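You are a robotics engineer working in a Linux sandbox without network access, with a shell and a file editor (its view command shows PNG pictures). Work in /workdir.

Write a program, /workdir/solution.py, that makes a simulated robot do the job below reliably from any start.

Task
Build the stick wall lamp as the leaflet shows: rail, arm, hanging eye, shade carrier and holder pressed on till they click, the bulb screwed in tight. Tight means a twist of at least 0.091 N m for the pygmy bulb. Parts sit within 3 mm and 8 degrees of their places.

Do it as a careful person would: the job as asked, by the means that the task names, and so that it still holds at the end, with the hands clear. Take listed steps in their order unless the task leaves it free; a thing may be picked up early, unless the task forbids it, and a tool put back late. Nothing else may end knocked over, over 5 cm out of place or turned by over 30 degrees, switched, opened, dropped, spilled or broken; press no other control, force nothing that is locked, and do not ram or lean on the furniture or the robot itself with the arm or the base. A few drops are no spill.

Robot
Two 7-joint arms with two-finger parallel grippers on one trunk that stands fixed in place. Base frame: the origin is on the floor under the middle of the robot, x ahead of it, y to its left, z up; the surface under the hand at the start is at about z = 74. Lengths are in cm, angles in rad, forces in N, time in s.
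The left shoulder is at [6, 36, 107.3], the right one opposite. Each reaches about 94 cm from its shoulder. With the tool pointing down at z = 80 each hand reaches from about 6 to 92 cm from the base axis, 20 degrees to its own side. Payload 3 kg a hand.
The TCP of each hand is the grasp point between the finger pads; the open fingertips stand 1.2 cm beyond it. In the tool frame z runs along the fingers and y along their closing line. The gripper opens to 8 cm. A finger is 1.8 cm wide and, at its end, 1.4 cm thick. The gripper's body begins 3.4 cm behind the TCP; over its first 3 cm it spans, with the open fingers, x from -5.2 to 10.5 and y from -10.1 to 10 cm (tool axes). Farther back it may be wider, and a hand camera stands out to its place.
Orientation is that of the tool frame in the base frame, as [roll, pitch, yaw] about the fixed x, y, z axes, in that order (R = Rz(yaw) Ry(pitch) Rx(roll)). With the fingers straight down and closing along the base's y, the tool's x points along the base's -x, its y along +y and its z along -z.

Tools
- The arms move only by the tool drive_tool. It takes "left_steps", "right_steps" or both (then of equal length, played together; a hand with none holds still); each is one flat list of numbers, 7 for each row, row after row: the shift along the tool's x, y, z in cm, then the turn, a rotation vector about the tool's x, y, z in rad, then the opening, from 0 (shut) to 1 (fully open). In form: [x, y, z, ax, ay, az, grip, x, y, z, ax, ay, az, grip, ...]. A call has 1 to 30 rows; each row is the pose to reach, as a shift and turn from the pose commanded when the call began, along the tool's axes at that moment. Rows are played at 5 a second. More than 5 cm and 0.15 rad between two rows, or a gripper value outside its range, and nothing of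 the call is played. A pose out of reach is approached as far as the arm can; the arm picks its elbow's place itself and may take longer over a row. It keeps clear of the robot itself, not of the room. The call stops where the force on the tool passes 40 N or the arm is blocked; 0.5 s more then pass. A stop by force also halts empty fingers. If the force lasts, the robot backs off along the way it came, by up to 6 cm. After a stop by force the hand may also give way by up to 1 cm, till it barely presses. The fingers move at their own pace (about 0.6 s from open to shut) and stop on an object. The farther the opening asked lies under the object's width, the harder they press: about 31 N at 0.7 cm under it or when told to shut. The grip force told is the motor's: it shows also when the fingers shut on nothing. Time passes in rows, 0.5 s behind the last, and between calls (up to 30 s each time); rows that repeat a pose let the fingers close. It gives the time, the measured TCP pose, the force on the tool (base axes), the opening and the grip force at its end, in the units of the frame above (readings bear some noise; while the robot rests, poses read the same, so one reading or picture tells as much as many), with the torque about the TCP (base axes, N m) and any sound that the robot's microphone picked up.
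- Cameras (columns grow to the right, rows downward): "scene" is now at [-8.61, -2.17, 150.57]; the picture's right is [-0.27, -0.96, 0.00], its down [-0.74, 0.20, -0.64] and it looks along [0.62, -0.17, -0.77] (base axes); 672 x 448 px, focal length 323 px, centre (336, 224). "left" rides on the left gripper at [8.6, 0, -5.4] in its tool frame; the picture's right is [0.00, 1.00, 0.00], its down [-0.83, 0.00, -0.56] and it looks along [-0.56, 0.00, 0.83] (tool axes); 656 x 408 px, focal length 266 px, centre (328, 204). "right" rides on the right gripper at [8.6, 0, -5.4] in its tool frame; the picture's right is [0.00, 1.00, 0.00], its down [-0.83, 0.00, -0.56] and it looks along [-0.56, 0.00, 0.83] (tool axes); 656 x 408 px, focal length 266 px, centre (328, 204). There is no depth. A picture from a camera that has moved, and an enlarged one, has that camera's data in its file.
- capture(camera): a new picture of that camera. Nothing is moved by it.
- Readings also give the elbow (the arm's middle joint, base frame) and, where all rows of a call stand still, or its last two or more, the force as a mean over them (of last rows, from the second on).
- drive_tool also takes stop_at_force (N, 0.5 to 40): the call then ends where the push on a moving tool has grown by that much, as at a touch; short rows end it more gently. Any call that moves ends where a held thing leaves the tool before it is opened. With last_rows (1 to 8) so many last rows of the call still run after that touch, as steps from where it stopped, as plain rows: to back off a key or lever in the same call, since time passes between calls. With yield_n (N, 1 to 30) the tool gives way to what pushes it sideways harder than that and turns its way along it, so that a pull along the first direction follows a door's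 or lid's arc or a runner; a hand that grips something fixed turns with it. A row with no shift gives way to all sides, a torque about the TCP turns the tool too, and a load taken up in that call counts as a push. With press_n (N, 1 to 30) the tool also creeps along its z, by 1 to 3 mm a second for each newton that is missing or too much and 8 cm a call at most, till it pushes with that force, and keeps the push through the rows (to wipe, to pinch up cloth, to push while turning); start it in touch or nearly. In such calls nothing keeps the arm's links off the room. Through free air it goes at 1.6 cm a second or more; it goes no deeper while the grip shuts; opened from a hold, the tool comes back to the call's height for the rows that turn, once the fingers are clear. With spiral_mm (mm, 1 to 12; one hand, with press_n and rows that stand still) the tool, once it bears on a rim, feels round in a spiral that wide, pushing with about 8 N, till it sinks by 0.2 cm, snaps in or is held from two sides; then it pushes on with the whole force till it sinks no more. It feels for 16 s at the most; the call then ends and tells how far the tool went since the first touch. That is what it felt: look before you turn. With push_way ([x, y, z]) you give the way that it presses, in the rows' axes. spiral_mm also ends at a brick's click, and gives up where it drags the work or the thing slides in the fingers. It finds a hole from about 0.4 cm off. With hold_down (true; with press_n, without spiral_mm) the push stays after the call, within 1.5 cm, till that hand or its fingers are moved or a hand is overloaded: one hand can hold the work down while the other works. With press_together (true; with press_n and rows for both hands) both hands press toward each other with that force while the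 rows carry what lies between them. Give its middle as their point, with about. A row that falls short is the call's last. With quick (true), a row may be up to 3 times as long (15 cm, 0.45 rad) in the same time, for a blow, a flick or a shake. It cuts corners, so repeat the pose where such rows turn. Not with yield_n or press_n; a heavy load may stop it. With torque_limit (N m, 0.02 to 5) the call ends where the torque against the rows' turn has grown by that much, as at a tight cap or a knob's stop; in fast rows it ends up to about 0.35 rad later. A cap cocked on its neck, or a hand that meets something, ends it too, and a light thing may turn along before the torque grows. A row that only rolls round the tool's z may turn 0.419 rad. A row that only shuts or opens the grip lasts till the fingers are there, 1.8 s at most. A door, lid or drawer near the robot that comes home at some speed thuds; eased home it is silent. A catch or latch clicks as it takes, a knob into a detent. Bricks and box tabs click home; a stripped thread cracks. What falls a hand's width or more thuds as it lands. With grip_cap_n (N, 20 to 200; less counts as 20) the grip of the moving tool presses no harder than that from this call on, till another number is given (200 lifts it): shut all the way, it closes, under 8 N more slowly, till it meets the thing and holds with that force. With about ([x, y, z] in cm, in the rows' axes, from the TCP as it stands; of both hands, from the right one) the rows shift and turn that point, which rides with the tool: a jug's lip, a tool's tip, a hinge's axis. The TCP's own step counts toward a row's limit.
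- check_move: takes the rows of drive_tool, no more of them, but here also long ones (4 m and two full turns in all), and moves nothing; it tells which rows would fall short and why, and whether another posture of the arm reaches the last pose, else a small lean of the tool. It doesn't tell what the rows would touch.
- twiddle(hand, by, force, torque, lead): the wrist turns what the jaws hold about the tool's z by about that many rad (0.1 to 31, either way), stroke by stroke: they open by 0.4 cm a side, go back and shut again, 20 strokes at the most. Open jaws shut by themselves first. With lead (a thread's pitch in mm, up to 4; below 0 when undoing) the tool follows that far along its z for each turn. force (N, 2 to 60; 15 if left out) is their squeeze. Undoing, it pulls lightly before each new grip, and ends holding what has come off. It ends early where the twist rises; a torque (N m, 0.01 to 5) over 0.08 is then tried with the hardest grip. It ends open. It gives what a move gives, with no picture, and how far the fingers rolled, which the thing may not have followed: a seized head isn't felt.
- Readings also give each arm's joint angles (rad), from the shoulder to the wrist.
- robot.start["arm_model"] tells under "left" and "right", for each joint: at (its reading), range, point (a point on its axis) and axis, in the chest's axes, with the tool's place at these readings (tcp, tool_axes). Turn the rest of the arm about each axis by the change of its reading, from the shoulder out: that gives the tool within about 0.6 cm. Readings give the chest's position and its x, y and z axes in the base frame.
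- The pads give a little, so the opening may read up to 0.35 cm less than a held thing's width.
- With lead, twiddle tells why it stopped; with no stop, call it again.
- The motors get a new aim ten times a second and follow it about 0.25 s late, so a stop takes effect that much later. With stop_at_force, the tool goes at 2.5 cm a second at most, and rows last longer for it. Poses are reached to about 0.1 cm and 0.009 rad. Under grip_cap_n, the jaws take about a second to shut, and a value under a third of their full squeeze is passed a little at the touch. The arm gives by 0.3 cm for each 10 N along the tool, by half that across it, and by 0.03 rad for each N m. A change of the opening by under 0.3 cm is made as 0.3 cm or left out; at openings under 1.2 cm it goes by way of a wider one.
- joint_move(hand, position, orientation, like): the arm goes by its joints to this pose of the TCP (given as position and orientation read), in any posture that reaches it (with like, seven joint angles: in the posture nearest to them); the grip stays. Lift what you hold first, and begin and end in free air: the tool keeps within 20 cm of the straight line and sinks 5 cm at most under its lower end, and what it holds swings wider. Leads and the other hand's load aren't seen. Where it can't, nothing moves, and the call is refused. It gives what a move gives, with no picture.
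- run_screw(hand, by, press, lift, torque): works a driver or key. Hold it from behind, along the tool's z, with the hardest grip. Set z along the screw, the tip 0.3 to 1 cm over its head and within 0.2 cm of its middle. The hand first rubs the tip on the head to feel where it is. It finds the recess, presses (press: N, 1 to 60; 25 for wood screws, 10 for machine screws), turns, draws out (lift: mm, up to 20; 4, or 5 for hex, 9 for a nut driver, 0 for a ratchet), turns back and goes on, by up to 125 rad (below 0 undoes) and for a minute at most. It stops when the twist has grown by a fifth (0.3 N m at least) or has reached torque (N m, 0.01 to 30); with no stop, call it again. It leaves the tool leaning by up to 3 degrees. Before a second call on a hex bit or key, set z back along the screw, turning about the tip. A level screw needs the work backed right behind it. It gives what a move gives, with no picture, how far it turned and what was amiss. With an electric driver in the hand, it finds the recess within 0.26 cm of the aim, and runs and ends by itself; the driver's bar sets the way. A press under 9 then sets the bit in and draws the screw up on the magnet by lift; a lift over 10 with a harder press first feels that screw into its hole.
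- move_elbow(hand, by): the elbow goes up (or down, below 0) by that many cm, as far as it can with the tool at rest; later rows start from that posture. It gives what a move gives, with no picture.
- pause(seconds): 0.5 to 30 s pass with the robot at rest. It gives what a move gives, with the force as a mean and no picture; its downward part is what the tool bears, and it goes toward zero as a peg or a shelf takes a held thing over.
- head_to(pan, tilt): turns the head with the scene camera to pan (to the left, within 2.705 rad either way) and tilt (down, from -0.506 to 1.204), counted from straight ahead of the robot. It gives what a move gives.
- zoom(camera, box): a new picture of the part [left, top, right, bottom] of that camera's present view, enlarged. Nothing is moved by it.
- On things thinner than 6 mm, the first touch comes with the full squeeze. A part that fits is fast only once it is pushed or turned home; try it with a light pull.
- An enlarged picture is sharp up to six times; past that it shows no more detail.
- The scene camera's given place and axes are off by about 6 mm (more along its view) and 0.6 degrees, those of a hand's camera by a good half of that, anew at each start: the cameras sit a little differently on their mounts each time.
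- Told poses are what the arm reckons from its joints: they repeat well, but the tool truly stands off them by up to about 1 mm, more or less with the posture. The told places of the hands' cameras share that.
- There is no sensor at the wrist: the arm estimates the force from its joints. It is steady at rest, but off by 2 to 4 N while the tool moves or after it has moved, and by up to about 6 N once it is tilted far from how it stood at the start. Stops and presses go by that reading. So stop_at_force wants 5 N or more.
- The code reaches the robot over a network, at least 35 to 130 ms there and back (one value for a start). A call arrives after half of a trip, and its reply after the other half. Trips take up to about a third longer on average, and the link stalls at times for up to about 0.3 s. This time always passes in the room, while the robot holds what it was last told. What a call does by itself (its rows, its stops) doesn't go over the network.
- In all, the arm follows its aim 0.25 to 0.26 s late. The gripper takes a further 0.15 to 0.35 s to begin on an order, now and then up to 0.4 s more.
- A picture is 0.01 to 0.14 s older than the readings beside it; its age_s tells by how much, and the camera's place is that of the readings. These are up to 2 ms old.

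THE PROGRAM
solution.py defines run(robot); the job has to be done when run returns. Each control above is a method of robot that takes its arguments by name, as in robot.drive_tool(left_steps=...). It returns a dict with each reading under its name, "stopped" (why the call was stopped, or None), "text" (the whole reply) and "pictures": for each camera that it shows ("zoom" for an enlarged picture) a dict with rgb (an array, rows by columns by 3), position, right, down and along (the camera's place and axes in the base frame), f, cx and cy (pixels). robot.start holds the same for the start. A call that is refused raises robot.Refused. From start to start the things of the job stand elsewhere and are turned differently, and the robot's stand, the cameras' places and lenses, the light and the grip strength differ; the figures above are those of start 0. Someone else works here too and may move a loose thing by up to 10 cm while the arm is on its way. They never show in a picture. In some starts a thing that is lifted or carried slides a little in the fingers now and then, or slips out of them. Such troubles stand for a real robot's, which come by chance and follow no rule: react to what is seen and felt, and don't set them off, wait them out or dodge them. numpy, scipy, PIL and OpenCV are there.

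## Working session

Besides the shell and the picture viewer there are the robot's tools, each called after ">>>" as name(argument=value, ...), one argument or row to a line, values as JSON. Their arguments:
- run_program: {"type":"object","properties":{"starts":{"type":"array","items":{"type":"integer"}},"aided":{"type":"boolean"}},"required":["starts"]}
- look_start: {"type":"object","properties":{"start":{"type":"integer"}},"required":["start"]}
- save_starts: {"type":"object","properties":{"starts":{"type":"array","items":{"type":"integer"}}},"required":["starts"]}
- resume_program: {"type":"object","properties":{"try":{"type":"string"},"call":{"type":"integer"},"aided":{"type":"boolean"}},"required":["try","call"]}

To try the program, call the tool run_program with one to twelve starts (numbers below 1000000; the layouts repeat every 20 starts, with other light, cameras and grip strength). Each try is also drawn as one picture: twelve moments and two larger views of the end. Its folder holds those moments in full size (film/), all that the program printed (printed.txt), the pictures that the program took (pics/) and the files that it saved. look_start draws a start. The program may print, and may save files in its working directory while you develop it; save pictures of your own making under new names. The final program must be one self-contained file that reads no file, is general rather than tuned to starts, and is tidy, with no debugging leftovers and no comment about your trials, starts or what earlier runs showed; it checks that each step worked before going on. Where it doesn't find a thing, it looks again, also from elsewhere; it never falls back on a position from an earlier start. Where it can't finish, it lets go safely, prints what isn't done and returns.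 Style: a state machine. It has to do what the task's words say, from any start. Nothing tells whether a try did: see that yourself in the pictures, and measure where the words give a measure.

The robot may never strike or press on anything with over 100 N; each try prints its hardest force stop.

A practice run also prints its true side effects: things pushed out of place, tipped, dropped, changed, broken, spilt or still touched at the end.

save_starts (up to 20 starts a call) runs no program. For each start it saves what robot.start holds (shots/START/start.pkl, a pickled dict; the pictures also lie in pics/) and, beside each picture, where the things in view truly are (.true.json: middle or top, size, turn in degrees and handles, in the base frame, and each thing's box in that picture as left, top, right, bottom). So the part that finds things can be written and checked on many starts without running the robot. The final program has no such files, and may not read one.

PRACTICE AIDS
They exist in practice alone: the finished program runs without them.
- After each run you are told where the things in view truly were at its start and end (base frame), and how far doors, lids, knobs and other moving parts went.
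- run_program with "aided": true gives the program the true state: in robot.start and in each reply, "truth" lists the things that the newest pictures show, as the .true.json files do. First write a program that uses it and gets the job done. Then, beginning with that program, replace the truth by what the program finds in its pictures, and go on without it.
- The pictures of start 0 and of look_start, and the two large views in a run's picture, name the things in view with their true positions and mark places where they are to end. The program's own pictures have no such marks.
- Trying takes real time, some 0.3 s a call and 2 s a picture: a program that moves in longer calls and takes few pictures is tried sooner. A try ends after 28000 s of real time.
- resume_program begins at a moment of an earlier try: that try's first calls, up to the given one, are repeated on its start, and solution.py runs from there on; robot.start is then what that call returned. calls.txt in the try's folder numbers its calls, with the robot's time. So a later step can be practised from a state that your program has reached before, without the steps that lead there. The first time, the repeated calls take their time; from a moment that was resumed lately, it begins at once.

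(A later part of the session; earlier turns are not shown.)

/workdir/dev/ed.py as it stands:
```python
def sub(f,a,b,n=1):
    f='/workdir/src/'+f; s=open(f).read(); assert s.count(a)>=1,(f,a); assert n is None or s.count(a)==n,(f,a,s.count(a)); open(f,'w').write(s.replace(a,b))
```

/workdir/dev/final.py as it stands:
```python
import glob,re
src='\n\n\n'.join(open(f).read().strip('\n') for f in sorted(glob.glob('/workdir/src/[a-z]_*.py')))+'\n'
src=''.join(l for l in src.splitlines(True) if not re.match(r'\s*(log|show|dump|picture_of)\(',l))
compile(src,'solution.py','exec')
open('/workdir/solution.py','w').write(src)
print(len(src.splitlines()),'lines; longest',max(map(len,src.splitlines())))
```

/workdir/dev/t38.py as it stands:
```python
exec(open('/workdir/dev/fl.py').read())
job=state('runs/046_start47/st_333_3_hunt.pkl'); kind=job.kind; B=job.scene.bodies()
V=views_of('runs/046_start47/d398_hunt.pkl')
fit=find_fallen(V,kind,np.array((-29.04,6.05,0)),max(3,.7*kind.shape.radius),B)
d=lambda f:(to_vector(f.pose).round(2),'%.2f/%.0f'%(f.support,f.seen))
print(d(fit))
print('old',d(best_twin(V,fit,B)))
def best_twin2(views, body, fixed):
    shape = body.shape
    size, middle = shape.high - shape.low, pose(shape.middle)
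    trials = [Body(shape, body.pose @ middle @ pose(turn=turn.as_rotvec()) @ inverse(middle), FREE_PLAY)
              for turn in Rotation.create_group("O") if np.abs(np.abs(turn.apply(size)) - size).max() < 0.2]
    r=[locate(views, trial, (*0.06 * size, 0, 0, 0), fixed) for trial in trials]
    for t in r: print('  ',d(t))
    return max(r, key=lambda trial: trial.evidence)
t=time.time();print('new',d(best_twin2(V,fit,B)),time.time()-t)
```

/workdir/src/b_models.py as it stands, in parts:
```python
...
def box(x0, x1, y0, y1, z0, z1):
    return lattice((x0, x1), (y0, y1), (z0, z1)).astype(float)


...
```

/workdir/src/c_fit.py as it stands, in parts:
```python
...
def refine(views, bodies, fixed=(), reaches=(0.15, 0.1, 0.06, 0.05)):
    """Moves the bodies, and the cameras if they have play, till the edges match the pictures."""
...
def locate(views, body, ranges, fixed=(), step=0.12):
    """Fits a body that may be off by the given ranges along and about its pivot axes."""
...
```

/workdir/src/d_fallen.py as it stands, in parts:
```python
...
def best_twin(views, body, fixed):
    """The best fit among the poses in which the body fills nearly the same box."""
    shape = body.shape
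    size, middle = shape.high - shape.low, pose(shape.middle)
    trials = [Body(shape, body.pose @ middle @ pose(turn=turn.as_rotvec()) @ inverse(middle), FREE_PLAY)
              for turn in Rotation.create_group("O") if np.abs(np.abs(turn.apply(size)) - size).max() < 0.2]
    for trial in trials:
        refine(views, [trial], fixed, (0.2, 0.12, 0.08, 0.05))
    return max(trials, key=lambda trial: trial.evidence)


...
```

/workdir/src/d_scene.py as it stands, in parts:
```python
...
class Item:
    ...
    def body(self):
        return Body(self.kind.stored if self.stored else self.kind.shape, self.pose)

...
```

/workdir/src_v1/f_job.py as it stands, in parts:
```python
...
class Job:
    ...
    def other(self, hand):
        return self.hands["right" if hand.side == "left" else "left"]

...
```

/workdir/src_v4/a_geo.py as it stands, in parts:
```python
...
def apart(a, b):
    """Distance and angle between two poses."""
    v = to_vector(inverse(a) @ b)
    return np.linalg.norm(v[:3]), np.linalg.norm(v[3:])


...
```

```bash
cd /workdir && cat dev/ed.py && python3 - <<'E'
exec(open('dev/ed.py').read())
sub('src/d_fallen.py','''    """The best fit among the poses in which the body fills nearly the same box."""
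    shape = body.shape
''','''    """The best fit among the poses in which the body fills nearly the same box; one back on its stand is likelier."""
    def merit(fit):
        return fit.evidence * (1.2 if any(apart(fit.pose, other.pose)[0] < 0.5 for other in fixed) else 1)

    shape = body.shape
''')
sub('src/d_fallen.py','''    for trial in trials:
        refine(views, [trial], fixed, (0.2, 0.12, 0.08, 0.05))
    return max(trials, key=lambda trial: trial.evidence)
''','''    return max((locate(views, trial, (*0.06 * size, 0, 0, 0), fixed) for trial in trials), key=merit)
''')
E
python3 dev/t38.py; awk '/===== arm 381/,/===== holder/' runs/046_start56/printed.txt | cut -c1-220 | head -70
```

```text
def sub(f,a,b,n=1):
    f='/workdir/src/'+f; s=open(f).read(); assert s.count(a)>=1,(f,a); assert n is None or s.count(a)==n,(f,a,s.count(a)); open(f,'w').write(s.replace(a,b))
(array([-28.95,   6.  ,   0.01,  -0.  ,  -0.  ,   0.02]), '0.66/137')
old (array([-28.96,   6.02,  11.72,  -0.03,   3.14,  -0.  ]), '0.62/146')
   (array([-28.96,   6.01,  11.46,   3.14,   0.03,   0.  ]), '0.62/142')
   (array([-28.96,   6.01,  11.43,  -0.03,   3.14,  -0.  ]), '0.62/142')
   (array([-28.95,   6.01,   0.01,   0.  ,  -0.  ,  -3.12]), '0.65/131')
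   (array([-28.95,   6.01,   0.01,  -0.  ,  -0.  ,   0.02]), '0.65/131')
new (array([-28.95,   6.01,   0.01,   0.  ,  -0.  ,  -3.12]), '0.65/131') 2.7713308334350586
===== arm 381.9
plan left c0.5 lean 0.15 sw 0.98 w 1.82 at [0.  0.  9.8] -> left c0.4 lean 0.15 sw 0.97 w 1.82 at [0.  0.  9.8] 
sight [ 0.43  -0.038 -0.002 -0.     0.    -0.032] 0.54/46
at [-0.04  -0.022 -0.019  0.003  0.002 -0.003] False 8.476611333390203
gap 1.81 for 1.82
measure: slid [ 0.505 -0.258  0.078  0.001 -0.011 -0.   ] sup 0.56/51 lamp [-0.085  1.991  0.063  0.    -0.002 -0.002] sup 0.71/122
off [-0.193 -0.202  8.759 -0.001 -0.015 -0.005]
   CHANGE call 273 triangle brace [45.2, -5.9, 80.0] -90.0 6 was [45.2, -6.3, 79.7] -90.0 0
in [0.    0.04  3.357 0.003 0.004 0.005] [0.0, 1.6, 1.0] 1
in [0.031 0.02  3.358 0.001 0.004 0.005] [0.3, 1.6, 1.0] 1
measure: slid [ 0.1    0.097  0.558  0.003 -0.025  0.   ] sup 0.58/92 lamp [-0.071  2.015 -0.023 -0.001 -0.001 -0.   ] sup 0.58/110
off [ 0.06   0.075  2.894 -0.002 -0.023  0.004]
in [-0.031  0.01   2.911  0.     0.002 -0.003] [0.4, 0.5, 0.2] 1
in [ 0.04   0.03   2.909  0.     0.    -0.003] [-0.1, 1.1, 0.3] 1
measure: slid [-0.134 -0.012  0.685  0.005 -0.011  0.   ] sup 0.59/96 lamp [-0.078  2.007 -0.05  -0.001 -0.001 -0.001] sup 0.62/104
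off [ 0.165 -0.04   2.232 -0.005 -0.011 -0.002]
in [ 0.035 -0.008  2.218 -0.004 -0.002 -0.002] [-0.3, 0.2, 0.6] 1
in [ 0.075 -0.008  2.218 -0.004 -0.002 -0.002] [-0.3, -0.4, 0.7] 1
measure: slid [-0.056  0.037  0.096  0.003 -0.034  0.   ] sup 0.63/96 lamp [-0.089  2.054 -0.073 -0.001 -0.     0.   ] sup 0.63/105
off [ 0.406 -0.024  2.115 -0.007 -0.036 -0.003]
measure: slid [-0.2    0.026  0.122  0.004  0.01   0.   ] sup 0.61/67 lamp [-0.077  2.003  0.04   0.    -0.001 -0.001] sup 0.71/119
off [-0.009  0.04   6.54  -0.     0.013  0.005]
in [ 0.002  0.076  1.2    0.005 -0.003  0.005] [-0.2, 1.1, 0.8] 1
in [ 0.052  0.096  1.2    0.005 -0.003  0.005] [0.1, 0.6, 0.6] 1
press False [ 0.182  0.092  0.47   0.004 -0.003  0.005] [-2.4, 2.1, 22.1] 1
press False [ 0.142  0.091  0.44   0.003 -0.003  0.006] [-3.0, 2.5, 27.7] 1
press False [ 0.113  0.054  0.429  0.005 -0.004  0.006] [-1.9, 3.0, 32.1] 1
press True [ 0.072  0.002  0.45   0.004 -0.003  0.006] [-0.3, -0.1, 4.4] 1
measure: slid [ 0.63   0.122  0.44  -0.005 -0.094 -0.001] sup 0.67/94 lamp [-0.032  2.161 -0.127 -0.001  0.003 -0.011] sup 0.66/92
off [ 0.426 -0.041  0.322  0.014 -0.1    0.013]
   short [-2.683  2.173 18.874 -0.016 -2.82  -0.017] [-1.854, -0.419, 2.691, 1.848, 0.019, 1.066, -0.717]
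   check row 1 (row 1: the arm would meet the other arm; short by 0.7 cm and 0.105 rad; another posture of the arm reaches the last pose)
Setback: the left hand fell short by 0.7 cm and 0.10 rad
   CHANGE call 315 forked arm [46.4, -8.2, 102.2] -91.0 5 was [46.4, -8.2, 92.1] -90.0 5
   CHANGE call 316 forked arm [50.5, 32.7, 102.2] -35.0 17 was [46.4, -8.2, 102.2] -91.0 5
calib right 4 [ 44.411 -12.252  75.955   0.     -0.001  -1.57 ] [-0.399  0.093  0.291  0.007  0.001 -0.001] 1.1987626248435388
search: lamp [ 0.085  2.214 -0.021 -0.     0.004 -0.012] 0.70
   short [-2.562  2.218 21.631 -0.017 -2.819 -0.019] [-1.845, -0.384, 2.681, 1.593, -0.058, 1.431, -0.719]
   check row 1 (row 1: the arm would meet the other arm; short by 8.6 cm and 0.0 rad; another posture of the arm reaches the last pose)
Setback: the left hand fell short by 8.6 cm and 0.00 rad
calib right 4 [ 44.419 -12.227  75.991   0.001  -0.001  -1.57 ] [-0.387  0.102  0.265  0.007  0.002 -0.001] 1.2331724643643076
search: lamp [ 0.086  2.213 -0.02  -0.     0.004 -0.012] 0.71
measure: slid [-0.1    0.03  -0.001 -0.008  0.028 -0.001] sup 0.74/59 lamp [-0.035  2.182  0.04   0.001  0.    -0.011] sup 0.71/118
off [-0.164  0.163  7.357  0.006  0.033 -0.002]
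in [ 0.047  0.004  0.153 -0.001  0.003 -0.001] [0.5, 0.5, 1.3] 1
press False [ 0.017 -0.014  0.113  0.     0.003 -0.002] [0.4, -0.2, 13.1] 1
   heard snap 380 drive_tool
press False [ 0.041  0.028  0.001  0.     0.001 -0.004] [0.5, -0.9, 15.8] 2
inspect (array([ 0.008, -0.012,  0.027, -0.002, -0.004, -0.002]), '0.69/101') lamp [-0.115  2.126 -0.012] 0.69
===== hanging eye 593.5
plan left c1.5 lean 0.30 sw 0.97 w 1.12 at [-0.2  0.   1.7] -> left c0.9 lean 0.30 sw 0.98 w 1.12 at [-0.2  0.   1.7] 
sight [-0.087 -0.127 -0.007  0.     0.     0.005] 0.75/17
at [ 0.078 -0.047 -0.012  0.001  0.003  0.002] False 0.25
gap 1.11 for 1.12
measure: slid [-0.088  0.04   0.017 -0.    -0.008  0.   ] sup 0.78/18 lamp [-0.002  2.061  0.009 -0.001  0.    -0.013] sup 0.83/84
off [-0.088  0.097  1.893  0.002 -0.008  0.001]
in [-0.056  0.056  0.18   0.002 -0.001  0.001] [0.0, 1.3, -0.2] 2
press False [ 0.033  0.054  0.143  0.007 -0.006  0.001] [-1.0, 3.8, 13.6] 2
   heard snap 417 drive_tool
press False [ 0.023  0.044  0.063  0.007 -0.006  0.001] [-1.2, 4.5, 19.1] 3
inspect (array([-0.042, -0.01 ,  0.052,  0.004,  0.014,  0.001]), '0.73/24') lamp [ 0.024  2.065 -0.016] 0.77
===== shade carrier 652.4
plan right c2.9 lean 0.15 sw 0.97 w 5.71 at [0.  0.  1.8] -> right c0.4 lean 0.15 sw 0.95 w 5.71 at [0.  0.  1.8] 
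sight [ 0.026 -0.033 -0.006  0.     0.    -0.001] 0.81/63
   stopped stopped in row 1 (right hand): the arm was blocked (arm near the robot's body); the commanded pose is now the measured one
Setback: the right hand was stopped: stopped in row 1 (right hand): the arm was blocked (arm near the robot's body); the commanded pose is now the measured one
calib left 4 [ 44.362 -12.213  75.703   0.003   0.003  -1.568] [-0.248 -0.13  -0.23   0.004 -0.004 -0.002] 0.6832509568764285
calib right 4 [ 44.402 -12.23   76.034   0.001  -0.001  -1.569] [-0.4    0.116  0.245  0.007  0.001 -0.002] 1.3033474996278764
search: lamp [ 0.025  2.156  0.008  0.002 -0.002 -0.014] 0.51
   shade carrier 0.72/375 [-0.027  0.031  0.002  0.     0.     0.001]Traceback (most recent call last):
  File "<stdin>", line 2, in <module>
  File "<string>", line 2, in sub
FileNotFoundError: [Errno 2] No such file or directory: '/workdir/src/src/d_fallen.py'
```

```bash
cd /workdir && python3 - <<'E'
exec(open('dev/ed.py').read())
sub('d_fallen.py','''    """The best fit among the poses in which the body fills nearly the same box."""
    shape = body.shape
''','''    """The best fit among the poses in which the body fills nearly the same box; one back on its stand is likelier."""
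    def merit(fit):
        return fit.evidence * (1.2 if any(apart(fit.pose, other.pose)[0] < 0.5 for other in fixed) else 1)

    shape = body.shape
''')
sub('d_fallen.py','''    for trial in trials:
        refine(views, [trial], fixed, (0.2, 0.12, 0.08, 0.05))
    return max(trials, key=lambda trial: trial.evidence)
''','''    return max((locate(views, trial, (*0.06 * size, 0, 0, 0), fixed) for trial in trials), key=merit)
''')
E
python3 dev/t38.py | head -2; python3 dev/final.py && python3 dev/lint.py; cp solution.py dev/final_2.py; cp -r src src_v5; grep -n "log(\|show(\|dump(\|picture_of" solution.py
```

```text
(array([-28.95,   6.  ,   0.01,  -0.  ,  -0.  ,   0.02]), '0.66/137')
old (array([-28.95,   6.01,   0.01,   0.  ,  -0.  ,  -3.12]), '0.65/131')
2201 lines; longest 120
unused global _
undefined set()
457:        r, g, b = np.moveaxis(np.log(cv2.GaussianBlur(self.rgb, (0, 0), 0.7) + 5), -1, 0)
674:    profile = view.sample(np.log(view.rgb.sum(2) + 10), patch).mean(2).astype(float)
813:        light = np.log(cv2.GaussianBlur(view.rgb.mean(2), (0, 0), 0.8) + 20)
```

>>> run_program(
  starts=[200,201,202,203,204,205,206,207,208,209],
  aided=false,
)

```text
start 200: the program ran to its end; ended at 668 s after 433 calls; force stops 0; side effects: none; picture: runs/047_start200/film.png
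truly, at the start (base frame, cm): slatted back plate middle [52.9, -13.6, 76.6], turned -92.0 degrees; triangle brace middle [52.2, 5.0, 79.1], turned -92.0 degrees; triangle brace middle [59.1, 4.7, 79.1], turned -92.0 degrees; drum shade middle [55.1, -43.2, 81.6], turned -92.0 degrees; notched rail middle [43.2, 7.4, 77.2], turned -92.0 degrees; forked arm middle [58.1, 15.2, 81.8], turned -92.0 degrees; hanging eye middle [47.7, 17.9, 76.5], turned -92.0 degrees; shade carrier middle [42.6, -32.1, 77.2], turned -92.0 degrees; ribbed bulb holder middle [54.5, -32.7, 78.1], turned -92.0 degrees; pygmy bulb middle [42.1, -42.6, 79.1], turned -92.0 degrees; green craft board middle [50.9, -13.5, 76.1], turned -92.0 degrees; stick wall lamp leaflet middle [81.0, -12.3, 87.3], turned -89.0 degrees
truly, at the end (base frame, cm): slatted back plate middle [53.1, -13.6, 76.6], turned -94.0 degrees; triangle brace middle [52.3, -7.5, 79.7], turned -93.0 degrees; triangle brace middle [54.6, -7.6, 79.7], turned -93.0 degrees; drum shade middle [53.3, -9.6, 94.5], turned -94.0 degrees; notched rail middle [53.1, -12.3, 77.0], turned -94.0 degrees; forked arm middle [53.3, -9.6, 82.5], turned -93.0 degrees; hanging eye middle [53.7, -2.5, 77.1], turned -93.0 degrees; shade carrier middle [53.3, -9.5, 88.5], turned -93.0 degrees; ribbed bulb holder middle [53.3, -9.6, 91.1], turned -92.0 degrees; green craft board middle [50.9, -13.5, 76.1], turned -92.0 degrees; stick wall lamp leaflet middle [81.0, -12.3, 87.3], turned -89.0 degrees
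The lamp is built.

start 201: the program ran to its end; ended at 616 s after 399 calls; force stops 0; side effects: none; picture: runs/047_start201/film.png
truly, at the start (base frame, cm): slatted back plate middle [51.9, -6.7, 76.6], turned -91.0 degrees; triangle brace middle [50.8, 11.8, 79.1], turned -91.0 degrees; triangle brace middle [57.8, 11.7, 79.1], turned -91.0 degrees; drum shade middle [54.8, -36.3, 81.6], turned -91.0 degrees; notched rail middle [41.8, 14.0, 77.2], turned -91.0 degrees; forked arm middle [56.5, 22.2, 81.8], turned -91.0 degrees; hanging eye middle [46.1, 24.6, 76.5], turned -91.0 degrees; shade carrier middle [42.0, -25.5, 77.2], turned -91.0 degrees; ribbed bulb holder middle [54.0, -25.8, 78.1], turned -91.0 degrees; stick wall lamp leaflet middle [80.4, -11.6, 87.3], turned -99.0 degrees; green craft board middle [49.9, -6.7, 76.1], turned -91.0 degrees
truly, at the end (base frame, cm): slatted back plate middle [52.0, -6.6, 76.6], turned -92.0 degrees; triangle brace middle [51.0, -0.5, 79.7], turned -92.0 degrees; triangle brace middle [53.4, -0.6, 79.7], turned -91.0 degrees; drum shade middle [52.2, -2.5, 94.5], turned -91.0 degrees; notched rail middle [52.1, -5.3, 77.0], turned -92.0 degrees; forked arm middle [52.2, -2.6, 82.5], turned -92.0 degrees; hanging eye middle [52.4, 4.5, 77.1], turned -92.0 degrees; shade carrier middle [52.2, -2.5, 88.5], turned -91.0 degrees; ribbed bulb holder middle [52.2, -2.5, 91.1], turned -92.0 degrees; pygmy bulb middle [52.2, -2.5, 94.3], turned 135.0 degrees; green craft board middle [49.9, -6.7, 76.1], turned -91.0 degrees; stick wall lamp leaflet middle [80.4, -11.6, 87.3], turned -99.0 degrees
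The lamp is built.

start 202: the program ran to its end; ended at 694 s after 469 calls; force stops 0; side effects: none; picture: runs/047_start202/film.png
truly, at the start (base frame, cm): slatted back plate middle [61.8, -15.0, 76.6], turned -93.0 degrees; triangle brace middle [61.4, 3.5, 79.1], turned -93.0 degrees; triangle brace middle [68.4, 3.1, 79.1], turned -93.0 degrees; drum shade middle [63.5, -44.7, 81.6], turned -93.0 degrees; notched rail middle [52.5, 6.1, 77.2], turned -93.0 degrees; forked arm middle [67.5, 13.7, 81.8], turned -93.0 degrees; hanging eye middle [57.2, 16.5, 76.5], turned -93.0 degrees; shade carrier middle [51.1, -33.4, 77.2], turned -93.0 degrees; ribbed bulb holder middle [63.1, -34.1, 78.1], turned -93.0 degrees; pygmy bulb middle [50.5, -43.9, 79.1], turned -93.0 degrees; green craft board middle [59.8, -14.9, 76.1], turned -93.0 degrees
truly, at the end (base frame, cm): slatted back plate middle [61.8, -15.1, 76.6], turned -95.0 degrees; triangle brace middle [61.2, -8.9, 79.7], turned -95.0 degrees; triangle brace middle [63.5, -9.1, 79.7], turned -95.0 degrees; drum shade middle [62.2, -11.0, 94.5], turned -99.0 degrees; notched rail middle [61.9, -13.8, 77.0], turned -95.0 degrees; forked arm middle [62.2, -11.1, 82.5], turned -95.0 degrees; hanging eye middle [62.8, -4.1, 77.1], turned -95.0 degrees; shade carrier middle [62.2, -11.0, 88.5], turned -99.0 degrees; ribbed bulb holder middle [62.2, -11.0, 91.1], turned -101.0 degrees; green craft board middle [59.8, -14.9, 76.1], turned -93.0 degrees
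The lamp is built.

start 203: the program ran to its end; ended at 613 s after 399 calls; force stops 0; side effects: none; picture: runs/047_start203/film.png
truly, at the start (base frame, cm): slatted back plate middle [51.6, -8.2, 76.6], turned -94.0 degrees; triangle brace middle [51.4, 10.4, 79.1], turned -94.0 degrees; triangle brace middle [58.3, 9.9, 79.1], turned -94.0 degrees; drum shade middle [53.2, -37.9, 81.6], turned -94.0 degrees; notched rail middle [42.5, 12.9, 77.2], turned -94.0 degrees; forked arm middle [57.5, 20.5, 81.8], turned -94.0 degrees; hanging eye middle [47.2, 23.4, 76.5], turned -94.0 degrees; shade carrier middle [40.9, -26.5, 77.2], turned -94.0 degrees; ribbed bulb holder middle [52.9, -27.3, 78.1], turned -94.0 degrees; pygmy bulb middle [40.2, -37.0, 79.1], turned -94.0 degrees; green craft board middle [49.6, -8.1, 76.1], turned -94.0 degrees; stick wall lamp leaflet middle [82.9, -1.1, 87.3], turned -77.0 degrees
truly, at the end (base frame, cm): slatted back plate middle [51.5, -8.2, 76.6], turned -96.0 degrees; triangle brace middle [50.9, -2.2, 79.7], turned -95.0 degrees; triangle brace middle [53.3, -2.4, 79.7], turned -95.0 degrees; drum shade middle [52.0, -4.2, 94.5], turned -96.0 degrees; notched rail middle [51.7, -6.9, 77.0], turned -96.0 degrees; forked arm middle [51.9, -4.2, 82.5], turned -95.0 degrees; hanging eye middle [52.6, 2.8, 77.1], turned -95.0 degrees; shade carrier middle [51.9, -4.2, 88.5], turned -95.0 degrees; ribbed bulb holder middle [51.9, -4.2, 91.1], turned -94.0 degrees; pygmy bulb middle [51.9, -4.3, 94.3], turned 126.0 degrees; green craft board middle [49.6, -8.1, 76.1], turned -94.0 degrees
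The lamp is built.

start 204: the program ran to its end; ended at 599 s after 399 calls; force stops 0; side effects: none; picture: runs/047_start204/film.png
truly, at the start (base frame, cm): slatted back plate middle [56.2, -0.6, 76.6], turned -92.0 degrees; triangle brace middle [55.3, 18.0, 79.1], turned -92.0 degrees; triangle brace middle [62.3, 17.7, 79.1], turned -92.0 degrees; drum shade middle [58.7, -30.2, 81.6], turned -92.0 degrees; notched rail middle [46.4, 20.3, 77.2], turned -92.0 degrees; forked arm middle [61.1, 28.3, 81.8], turned -92.0 degrees; hanging eye middle [50.7, 30.9, 76.5], turned -92.0 degrees; shade carrier middle [46.0, -19.2, 77.2], turned -92.0 degrees; ribbed bulb holder middle [58.0, -19.6, 78.1], turned -92.0 degrees; pygmy bulb middle [45.7, -29.7, 79.1], turned -92.0 degrees; green craft board middle [54.2, -0.5, 76.1], turned -92.0 degrees; stick wall lamp leaflet middle [85.5, 3.2, 87.3], turned -84.0 degrees
truly, at the end (base frame, cm): slatted back plate middle [56.0, -0.4, 76.6], turned -94.0 degrees; triangle brace middle [55.2, 5.6, 79.7], turned -93.0 degrees; triangle brace middle [57.6, 5.4, 79.7], turned -93.0 degrees; drum shade middle [56.3, 3.5, 94.5], turned -94.0 degrees; notched rail middle [56.1, 0.9, 77.0], turned -94.0 degrees; forked arm middle [56.3, 3.6, 82.5], turned -94.0 degrees; hanging eye middle [56.7, 10.6, 77.1], turned -94.0 degrees; shade carrier middle [56.3, 3.6, 88.5], turned -94.0 degrees; ribbed bulb holder middle [56.3, 3.6, 91.1], turned -93.0 degrees
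The lamp is built.

start 205: the program ran to its end; ended at 684 s after 423 calls; force stops 0; side effects: none; picture: runs/047_start205/film.png
truly, at the start (base frame, cm): slatted back plate middle [56.9, -8.8, 76.6], turned -93.0 degrees; triangle brace middle [56.3, 9.7, 79.1], turned -93.0 degrees; triangle brace middle [63.3, 9.4, 79.1], turned -93.0 degrees; drum shade middle [58.8, -38.5, 81.6], turned -93.0 degrees; notched rail middle [47.5, 12.2, 77.2], turned -93.0 degrees; forked arm middle [62.4, 19.9, 81.8], turned -93.0 degrees; hanging eye middle [52.0, 22.7, 76.5], turned -93.0 degrees; shade carrier middle [46.4, -27.3, 77.2], turned -93.0 degrees; ribbed bulb holder middle [58.4, -27.9, 78.1], turned -93.0 degrees; pygmy bulb middle [45.8, -37.8, 79.1], turned -93.0 degrees; green craft board middle [54.9, -8.7, 76.1], turned -93.0 degrees; stick wall lamp leaflet middle [86.9, -1.9, 87.3], turned -85.0 degrees
truly, at the end (base frame, cm): slatted back plate middle [56.8, -8.6, 76.6], turned -94.0 degrees; triangle brace middle [56.1, -2.5, 79.7], turned -94.0 degrees; triangle brace middle [58.5, -2.7, 79.7], turned -94.0 degrees; drum shade middle [57.1, -4.5, 94.5], turned -94.0 degrees; notched rail middle [56.9, -7.3, 77.0], turned -94.0 degrees; forked arm middle [57.1, -4.6, 82.5], turned -94.0 degrees; hanging eye middle [57.6, 2.4, 77.1], turned -94.0 degrees; shade carrier middle [57.1, -4.5, 88.5], turned -94.0 degrees; ribbed bulb holder middle [57.1, -4.5, 91.1], turned -93.0 degrees; green craft board middle [54.9, -8.7, 76.1], turned -93.0 degrees
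The lamp is built.

start 206: the program ran to its end; ended at 624 s after 411 calls; force stops 0; side effects: none; picture: runs/047_start206/film.png
truly, at the start (base frame, cm): slatted back plate middle [46.4, -12.6, 76.6], turned -91.0 degrees; triangle brace middle [45.1, 5.9, 79.1], turned -91.0 degrees; triangle brace middle [52.1, 5.8, 79.1], turned -91.0 degrees; drum shade middle [49.6, -42.1, 81.6], turned -91.0 degrees; notched rail middle [36.1, 8.0, 77.2], turned -91.0 degrees; forked arm middle [50.7, 16.4, 81.8], turned -91.0 degrees; hanging eye middle [40.2, 18.7, 76.5], turned -91.0 degrees; shade carrier middle [36.7, -31.5, 77.2], turned -91.0 degrees; ribbed bulb holder middle [48.7, -31.6, 78.1], turned -91.0 degrees; pygmy bulb middle [36.6, -42.0, 79.1], turned -91.0 degrees; stick wall lamp leaflet middle [73.3, -22.5, 87.3], turned -86.0 degrees; green craft board middle [44.4, -12.6, 76.1], turned -91.0 degrees
truly, at the end (base frame, cm): slatted back plate middle [46.5, -12.6, 76.6], turned -92.0 degrees; triangle brace middle [45.6, -6.6, 79.7], turned -92.0 degrees; triangle brace middle [47.9, -6.7, 79.7], turned -92.0 degrees; drum shade middle [46.7, -8.6, 94.5], turned -91.0 degrees; notched rail middle [46.6, -11.3, 77.0], turned -92.0 degrees; forked arm middle [46.7, -8.6, 82.5], turned -92.0 degrees; hanging eye middle [46.9, -1.6, 77.1], turned -92.0 degrees; shade carrier middle [46.7, -8.6, 88.5], turned -91.0 degrees; ribbed bulb holder middle [46.7, -8.6, 91.1], turned -92.0 degrees; pygmy bulb middle [46.6, -8.6, 94.3], turned 128.0 degrees; stick wall lamp leaflet middle [73.3, -22.5, 87.3], turned -86.0 degrees; green craft board middle [44.4, -12.6, 76.1], turned -91.0 degrees
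The lamp is built.

start 207: the program ran to its end; ended at 814 s after 504 calls; force stops 0; side effects: none; picture: runs/047_start207/film.png
truly, at the start (base frame, cm): slatted back plate middle [46.6, -2.1, 76.6], turned -90.0 degrees; triangle brace middle [45.1, 16.4, 79.1], turned -90.0 degrees; triangle brace middle [52.1, 16.4, 79.1], turned -90.0 degrees; drum shade middle [50.0, -31.6, 81.6], turned -90.0 degrees; notched rail middle [36.1, 18.5, 77.2], turned -90.0 degrees; forked arm middle [50.6, 26.9, 81.8], turned -90.0 degrees; hanging eye middle [40.1, 29.2, 76.5], turned -90.0 degrees; shade carrier middle [37.0, -21.0, 77.2], turned -90.0 degrees; ribbed bulb holder middle [49.0, -21.1, 78.1], turned -90.0 degrees; pygmy bulb middle [37.0, -31.5, 79.1], turned -90.0 degrees; green craft board middle [44.6, -2.1, 76.1], turned -90.0 degrees; stick wall lamp leaflet middle [78.0, 7.4, 87.3], turned -89.0 degrees
truly, at the end (base frame, cm): slatted back plate middle [46.5, -2.1, 76.6], turned -91.0 degrees; triangle brace middle [45.4, 3.8, 79.7], turned -91.0 degrees; triangle brace middle [47.8, 3.8, 79.7], turned -91.0 degrees; drum shade middle [46.5, 1.9, 94.5], turned -91.0 degrees; notched rail middle [46.5, -0.8, 77.0], turned -91.0 degrees; forked arm middle [46.5, 1.9, 82.5], turned -91.0 degrees; hanging eye middle [46.7, 8.9, 77.1], turned -91.0 degrees; shade carrier middle [46.5, 1.9, 88.5], turned -91.0 degrees; ribbed bulb holder middle [46.5, 1.9, 91.1], turned -90.0 degrees; pygmy bulb middle [46.5, 1.9, 94.3], turned 134.0 degrees
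Setback: the shade slipped out of the right hand
The lamp is built.

start 208: the program ran to its end; ended at 774 s after 499 calls; force stops 0; side effects: none; picture: runs/047_start208/film.png
truly, at the start (base frame, cm): slatted back plate middle [47.9, -2.5, 76.6], turned -93.0 degrees; triangle brace middle [47.3, 16.0, 79.1], turned -93.0 degrees; triangle brace middle [54.3, 15.7, 79.1], turned -93.0 degrees; drum shade middle [50.0, -32.2, 81.6], turned -93.0 degrees; notched rail middle [38.4, 18.4, 77.2], turned -93.0 degrees; forked arm middle [53.3, 26.2, 81.8], turned -93.0 degrees; hanging eye middle [42.9, 29.0, 76.5], turned -93.0 degrees; shade carrier middle [37.5, -21.1, 77.2], turned -93.0 degrees; ribbed bulb holder middle [49.5, -21.6, 78.1], turned -93.0 degrees; pygmy bulb middle [37.0, -31.6, 79.1], turned -93.0 degrees; stick wall lamp leaflet middle [77.7, -9.8, 87.3], turned -89.0 degrees; green craft board middle [45.9, -2.5, 76.1], turned -93.0 degrees
truly, at the end (base frame, cm): slatted back plate middle [47.8, -2.4, 76.6], turned -94.0 degrees; triangle brace middle [47.0, 3.6, 79.7], turned -94.0 degrees; triangle brace middle [49.4, 3.4, 79.7], turned -94.0 degrees; drum shade middle [48.1, 1.5, 94.5], turned -94.0 degrees; notched rail middle [47.9, -1.1, 77.0], turned -94.0 degrees; forked arm middle [48.1, 1.6, 82.5], turned -94.0 degrees; hanging eye middle [48.6, 8.6, 77.1], turned -94.0 degrees; shade carrier middle [48.1, 1.6, 88.5], turned -94.0 degrees; ribbed bulb holder middle [48.0, 1.6, 91.1], turned -96.0 degrees; stick wall lamp leaflet middle [77.7, -9.8, 87.3], turned -89.0 degrees
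Setback: the rail slipped out of the left hand
The lamp is built.

start 209: the program ran to its end; ended at 603 s after 405 calls; force stops 0; side effects: none; picture: runs/047_start209/film.png
truly, at the start (base frame, cm): slatted back plate middle [56.5, -2.8, 76.6], turned -92.0 degrees; triangle brace middle [55.5, 15.8, 79.1], turned -92.0 degrees; triangle brace middle [62.5, 15.6, 79.1], turned -92.0 degrees; drum shade middle [59.2, -32.4, 81.6], turned -92.0 degrees; notched rail middle [46.5, 18.0, 77.2], turned -92.0 degrees; forked arm middle [61.2, 26.1, 81.8], turned -92.0 degrees; hanging eye middle [50.8, 28.6, 76.5], turned -92.0 degrees; shade carrier middle [46.5, -21.5, 77.2], turned -92.0 degrees; ribbed bulb holder middle [58.5, -21.8, 78.1], turned -92.0 degrees; pygmy bulb middle [46.2, -32.0, 79.1], turned -92.0 degrees; green craft board middle [54.5, -2.7, 76.1], turned -92.0 degrees; stick wall lamp leaflet middle [89.0, -7.9, 87.3], turned -71.0 degrees
truly, at the end (base frame, cm): slatted back plate middle [56.6, -2.8, 76.6], turned -92.0 degrees; triangle brace middle [55.5, 3.2, 79.7], turned -92.0 degrees; triangle brace middle [57.9, 3.2, 79.7], turned -92.0 degrees; drum shade middle [56.7, 1.3, 94.5], turned -92.0 degrees; notched rail middle [56.6, -1.5, 77.0], turned -92.0 degrees; forked arm middle [56.7, 1.2, 82.5], turned -92.0 degrees; hanging eye middle [56.9, 8.3, 77.1], turned -92.0 degrees; shade carrier middle [56.7, 1.3, 88.5], turned -92.0 degrees; ribbed bulb holder middle [56.7, 1.3, 91.1], turned -90.0 degrees
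The lamp is built.
```

View /workdir/runs/047_start202/film.png

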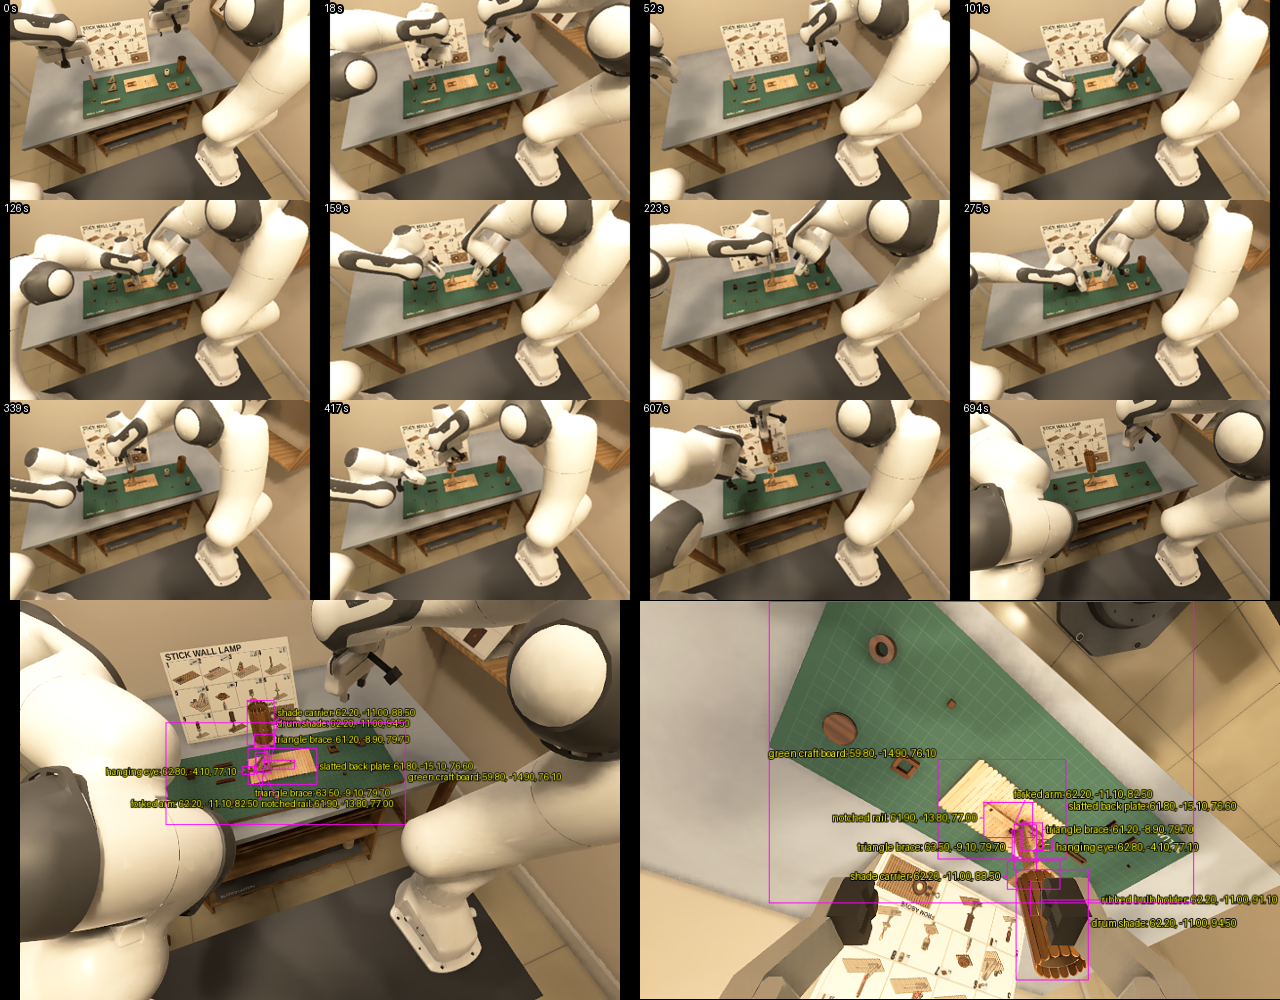

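```bash
cd /workdir && for s in 200 201 202 203 204 205 206 207 208 209; do echo "## $s: $(grep -c twiddle runs/047_start$s/calls.txt) twiddles"; grep -n twiddle runs/047_start$s/calls.txt | cut -c1-200; done; head -5 runs/047_start202/calls.txt; ls runs/047_start202/film runs/047_start202/pics | tr '\n' ' '
```

```text
## 200: 2 twiddles
348:348 516.0 s twiddle
349:349 528.7 s twiddle
## 201: 2 twiddles
336:336 508.6 s twiddle
337:337 521.8 s twiddle
## 202: 2 twiddles
384:384 544.8 s twiddle
385:385 558.0 s twiddle
## 203: 2 twiddles
334:334 499.4 s twiddle
335:335 511.7 s twiddle
## 204: 2 twiddles
334:334 486.1 s twiddle
335:335 499.0 s twiddle
## 205: 2 twiddles
339:339 530.9 s twiddle
340:340 543.9 s twiddle
## 206: 2 twiddles
346:346 513.7 s twiddle
347:347 526.0 s twiddle
## 207: 2 twiddles
334:334 498.7 s twiddle
335:335 511.4 s twiddle
## 208: 2 twiddles
435:435 664.5 s twiddle
436:436 678.1 s twiddle
## 209: 2 twiddles
342:342 498.7 s twiddle
343:343 511.6 s twiddle
1 0.1 s capture
2 0.2 s check_move
3 2.3 s drive_tool
4 3.3 s drive_tool
5 3.4 s check_move
runs/047_start202/film: 00_0s.png 01_18s.png 02_52s.png 03_101s.png 04_126s.png 05_159s.png 06_223s.png 07_275s.png 08_339s.png 09_417s.png 10_607s.png 11_694s.png  runs/047_start202/pics: 000_left.json 000_left.png 000_right.json 000_right.png 000_scene.json 000_scene.png 001_scene.json 001_scene.png 010_left.json 010_left.png 016_left.json 016_left.png 022_left.json 022_left.png 028_left.json 028_left.png 038_right.json 038_right.png 044_right.json 044_right.png 049_right.json 049_right.png 055_right.json 055_right.png 068_zoom.json 068_zoom.png 080_zoom.json 080_zoom.png 081_zoom.json 081_zoom.png 095_zoom.json 095_zoom.png 096_zoom.json 096_zoom.png 108_zoom.json 108_zoom.png 120_zoom.json 120_zoom.png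 121_zoom.json 121_zoom.png 132_zoom.json 132_zoom.png 133_zoom.json 133_zoom.png 143_zoom.json 143_zoom.png 155_zoom.json 155_zoom.png 156_zoom.json 156_zoom.png 166_zoom.json 166_zoom.png 167_zoom.json 167_zoom.png 178_zoom.json 178_zoom.png 190_zoom.json 190_zoom.png 191_zoom.json 191_zoom.png 194_zoom.json 194_zoom.png 195_zoom.json 195_zoom.png 208_zoom.json 208_zoom.png 209_zoom.json 209_zoom.png 222_zoom.json 222_zoom.png 236_zoom.json 236_zoom.png 237_zoom.json 237_zoom.png 248_zoom.json 248_zoom.png 249_zoom.json 249_zoom.png 260_zoom.json 260_zoom.png 274_zoom.json 274_zoom.png 275_zoom.json 275_zoom.png 278_zoom.json 278_zoom.png 279_zoom.json 279_zoom.png 291_zoom.json 291_zoom.png 292_zoom.json 292_zoom.png 303_zoom.json 303_zoom.png 317_zoom.json 317_zoom.png 318_zoom.json 318_zoom.png 321_zoom.json 321_zoom.png 322_zoom.json 322_zoom.png 333_zoom.json 333_zoom.png 334_zoom.json 334_zoom.png 338_zoom.json 338_zoom.png 339_zoom.json 339_zoom.png 350_zoom.json 350_zoom.png 351_zoom.json 351_zoom.png 355_zoom.json 355_zoom.png 356_zoom.json 356_zoom.png 367_zoom.json 367_zoom.png 368_zoom.json 368_zoom.png 380_zoom.json 380_zoom.png 392_zoom.json 392_zoom.png 393_zoom.json 393_zoom.png 399_zoom.json 399_zoom.png 400_zoom.json 400_zoom.png 416_zoom.json 416_zoom.png 422_zoom.json 422_zoom.png 450_zoom.json 450_zoom.png 464_zoom.json 464_zoom.png 465_zoom.json 465_zoom.png 469_zoom.json 469_zoom.png 470_zoom.json 470_zoom.png 476_zoom.json 476_zoom.png 477_zoom.json 477_zoom.png 487_zoom.json 487_zoom.png 488_zoom.json 488_zoom.png 509_zoom.json 509_zoom.png 510_zoom.json 510_zoom.png 
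```

```bash
cd /workdir && python3 - <<'E'
from PIL import Image
ns=[317,318,321,322,333,334,338,339,350,351,355,356]
ims=[Image.open('runs/047_start202/pics/%03d_zoom.png'%n).convert('RGB').resize((492,306)) for n in ns]
M=Image.new('RGB',(492*4,306*3))
for k,i in enumerate(ims): M.paste(i,(492*(k%4),306*(k//4)))
M.save('v/a.jpg',quality=88)
E
sed -n 268,335p runs/047_start202/calls.txt | tr '\n' ';'
```

```text
268 344.7 s zoom;269 345.8 s drive_tool;270 348.2 s drive_tool;271 349.5 s drive_tool;272 351.1 s drive_tool;273 351.2 s check_move;274 351.2 s check_move;275 352.6 s drive_tool;276 352.7 s check_move;277 354.5 s drive_tool;278 357.0 s drive_tool;279 358.6 s drive_tool;280 359.7 s pause;281 359.8 s zoom;282 359.8 s zoom;283 362.5 s drive_tool;284 363.7 s pause;285 363.7 s zoom;286 363.8 s zoom;287 366.3 s drive_tool;288 368.0 s drive_tool;289 369.3 s drive_tool;290 372.5 s drive_tool;291 373.6 s drive_tool;292 374.8 s drive_tool;293 375.9 s drive_tool;294 377.3 s drive_tool;295 378.4 s pause;296 378.5 s zoom;297 378.5 s zoom;298 381.2 s drive_tool;299 382.3 s drive_tool;300 383.5 s pause;301 383.5 s zoom;302 383.6 s zoom;303 386.3 s drive_tool;304 388.0 s drive_tool;305 389.2 s drive_tool;306 392.4 s drive_tool;307 393.5 s drive_tool;308 394.7 s drive_tool;309 395.8 s drive_tool;310 397.0 s drive_tool;311 398.1 s pause;312 398.2 s zoom;313 398.3 s zoom;314 400.9 s drive_tool;315 402.0 s drive_tool;316 403.2 s pause;317 403.2 s zoom;318 403.3 s zoom;319 406.0 s drive_tool;320 407.7 s drive_tool;321 409.0 s drive_tool;322 412.0 s drive_tool;323 413.2 s drive_tool;324 414.3 s drive_tool;325 415.6 s drive_tool;326 417.1 s drive_tool;327 418.3 s pause;328 418.3 s zoom;329 418.4 s zoom;330 419.7 s check_move;331 421.2 s drive_tool;332 422.4 s drive_tool;333 424.1 s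 drive_tool;334 425.3 s drive_tool;335 425.4 s check_move;
```

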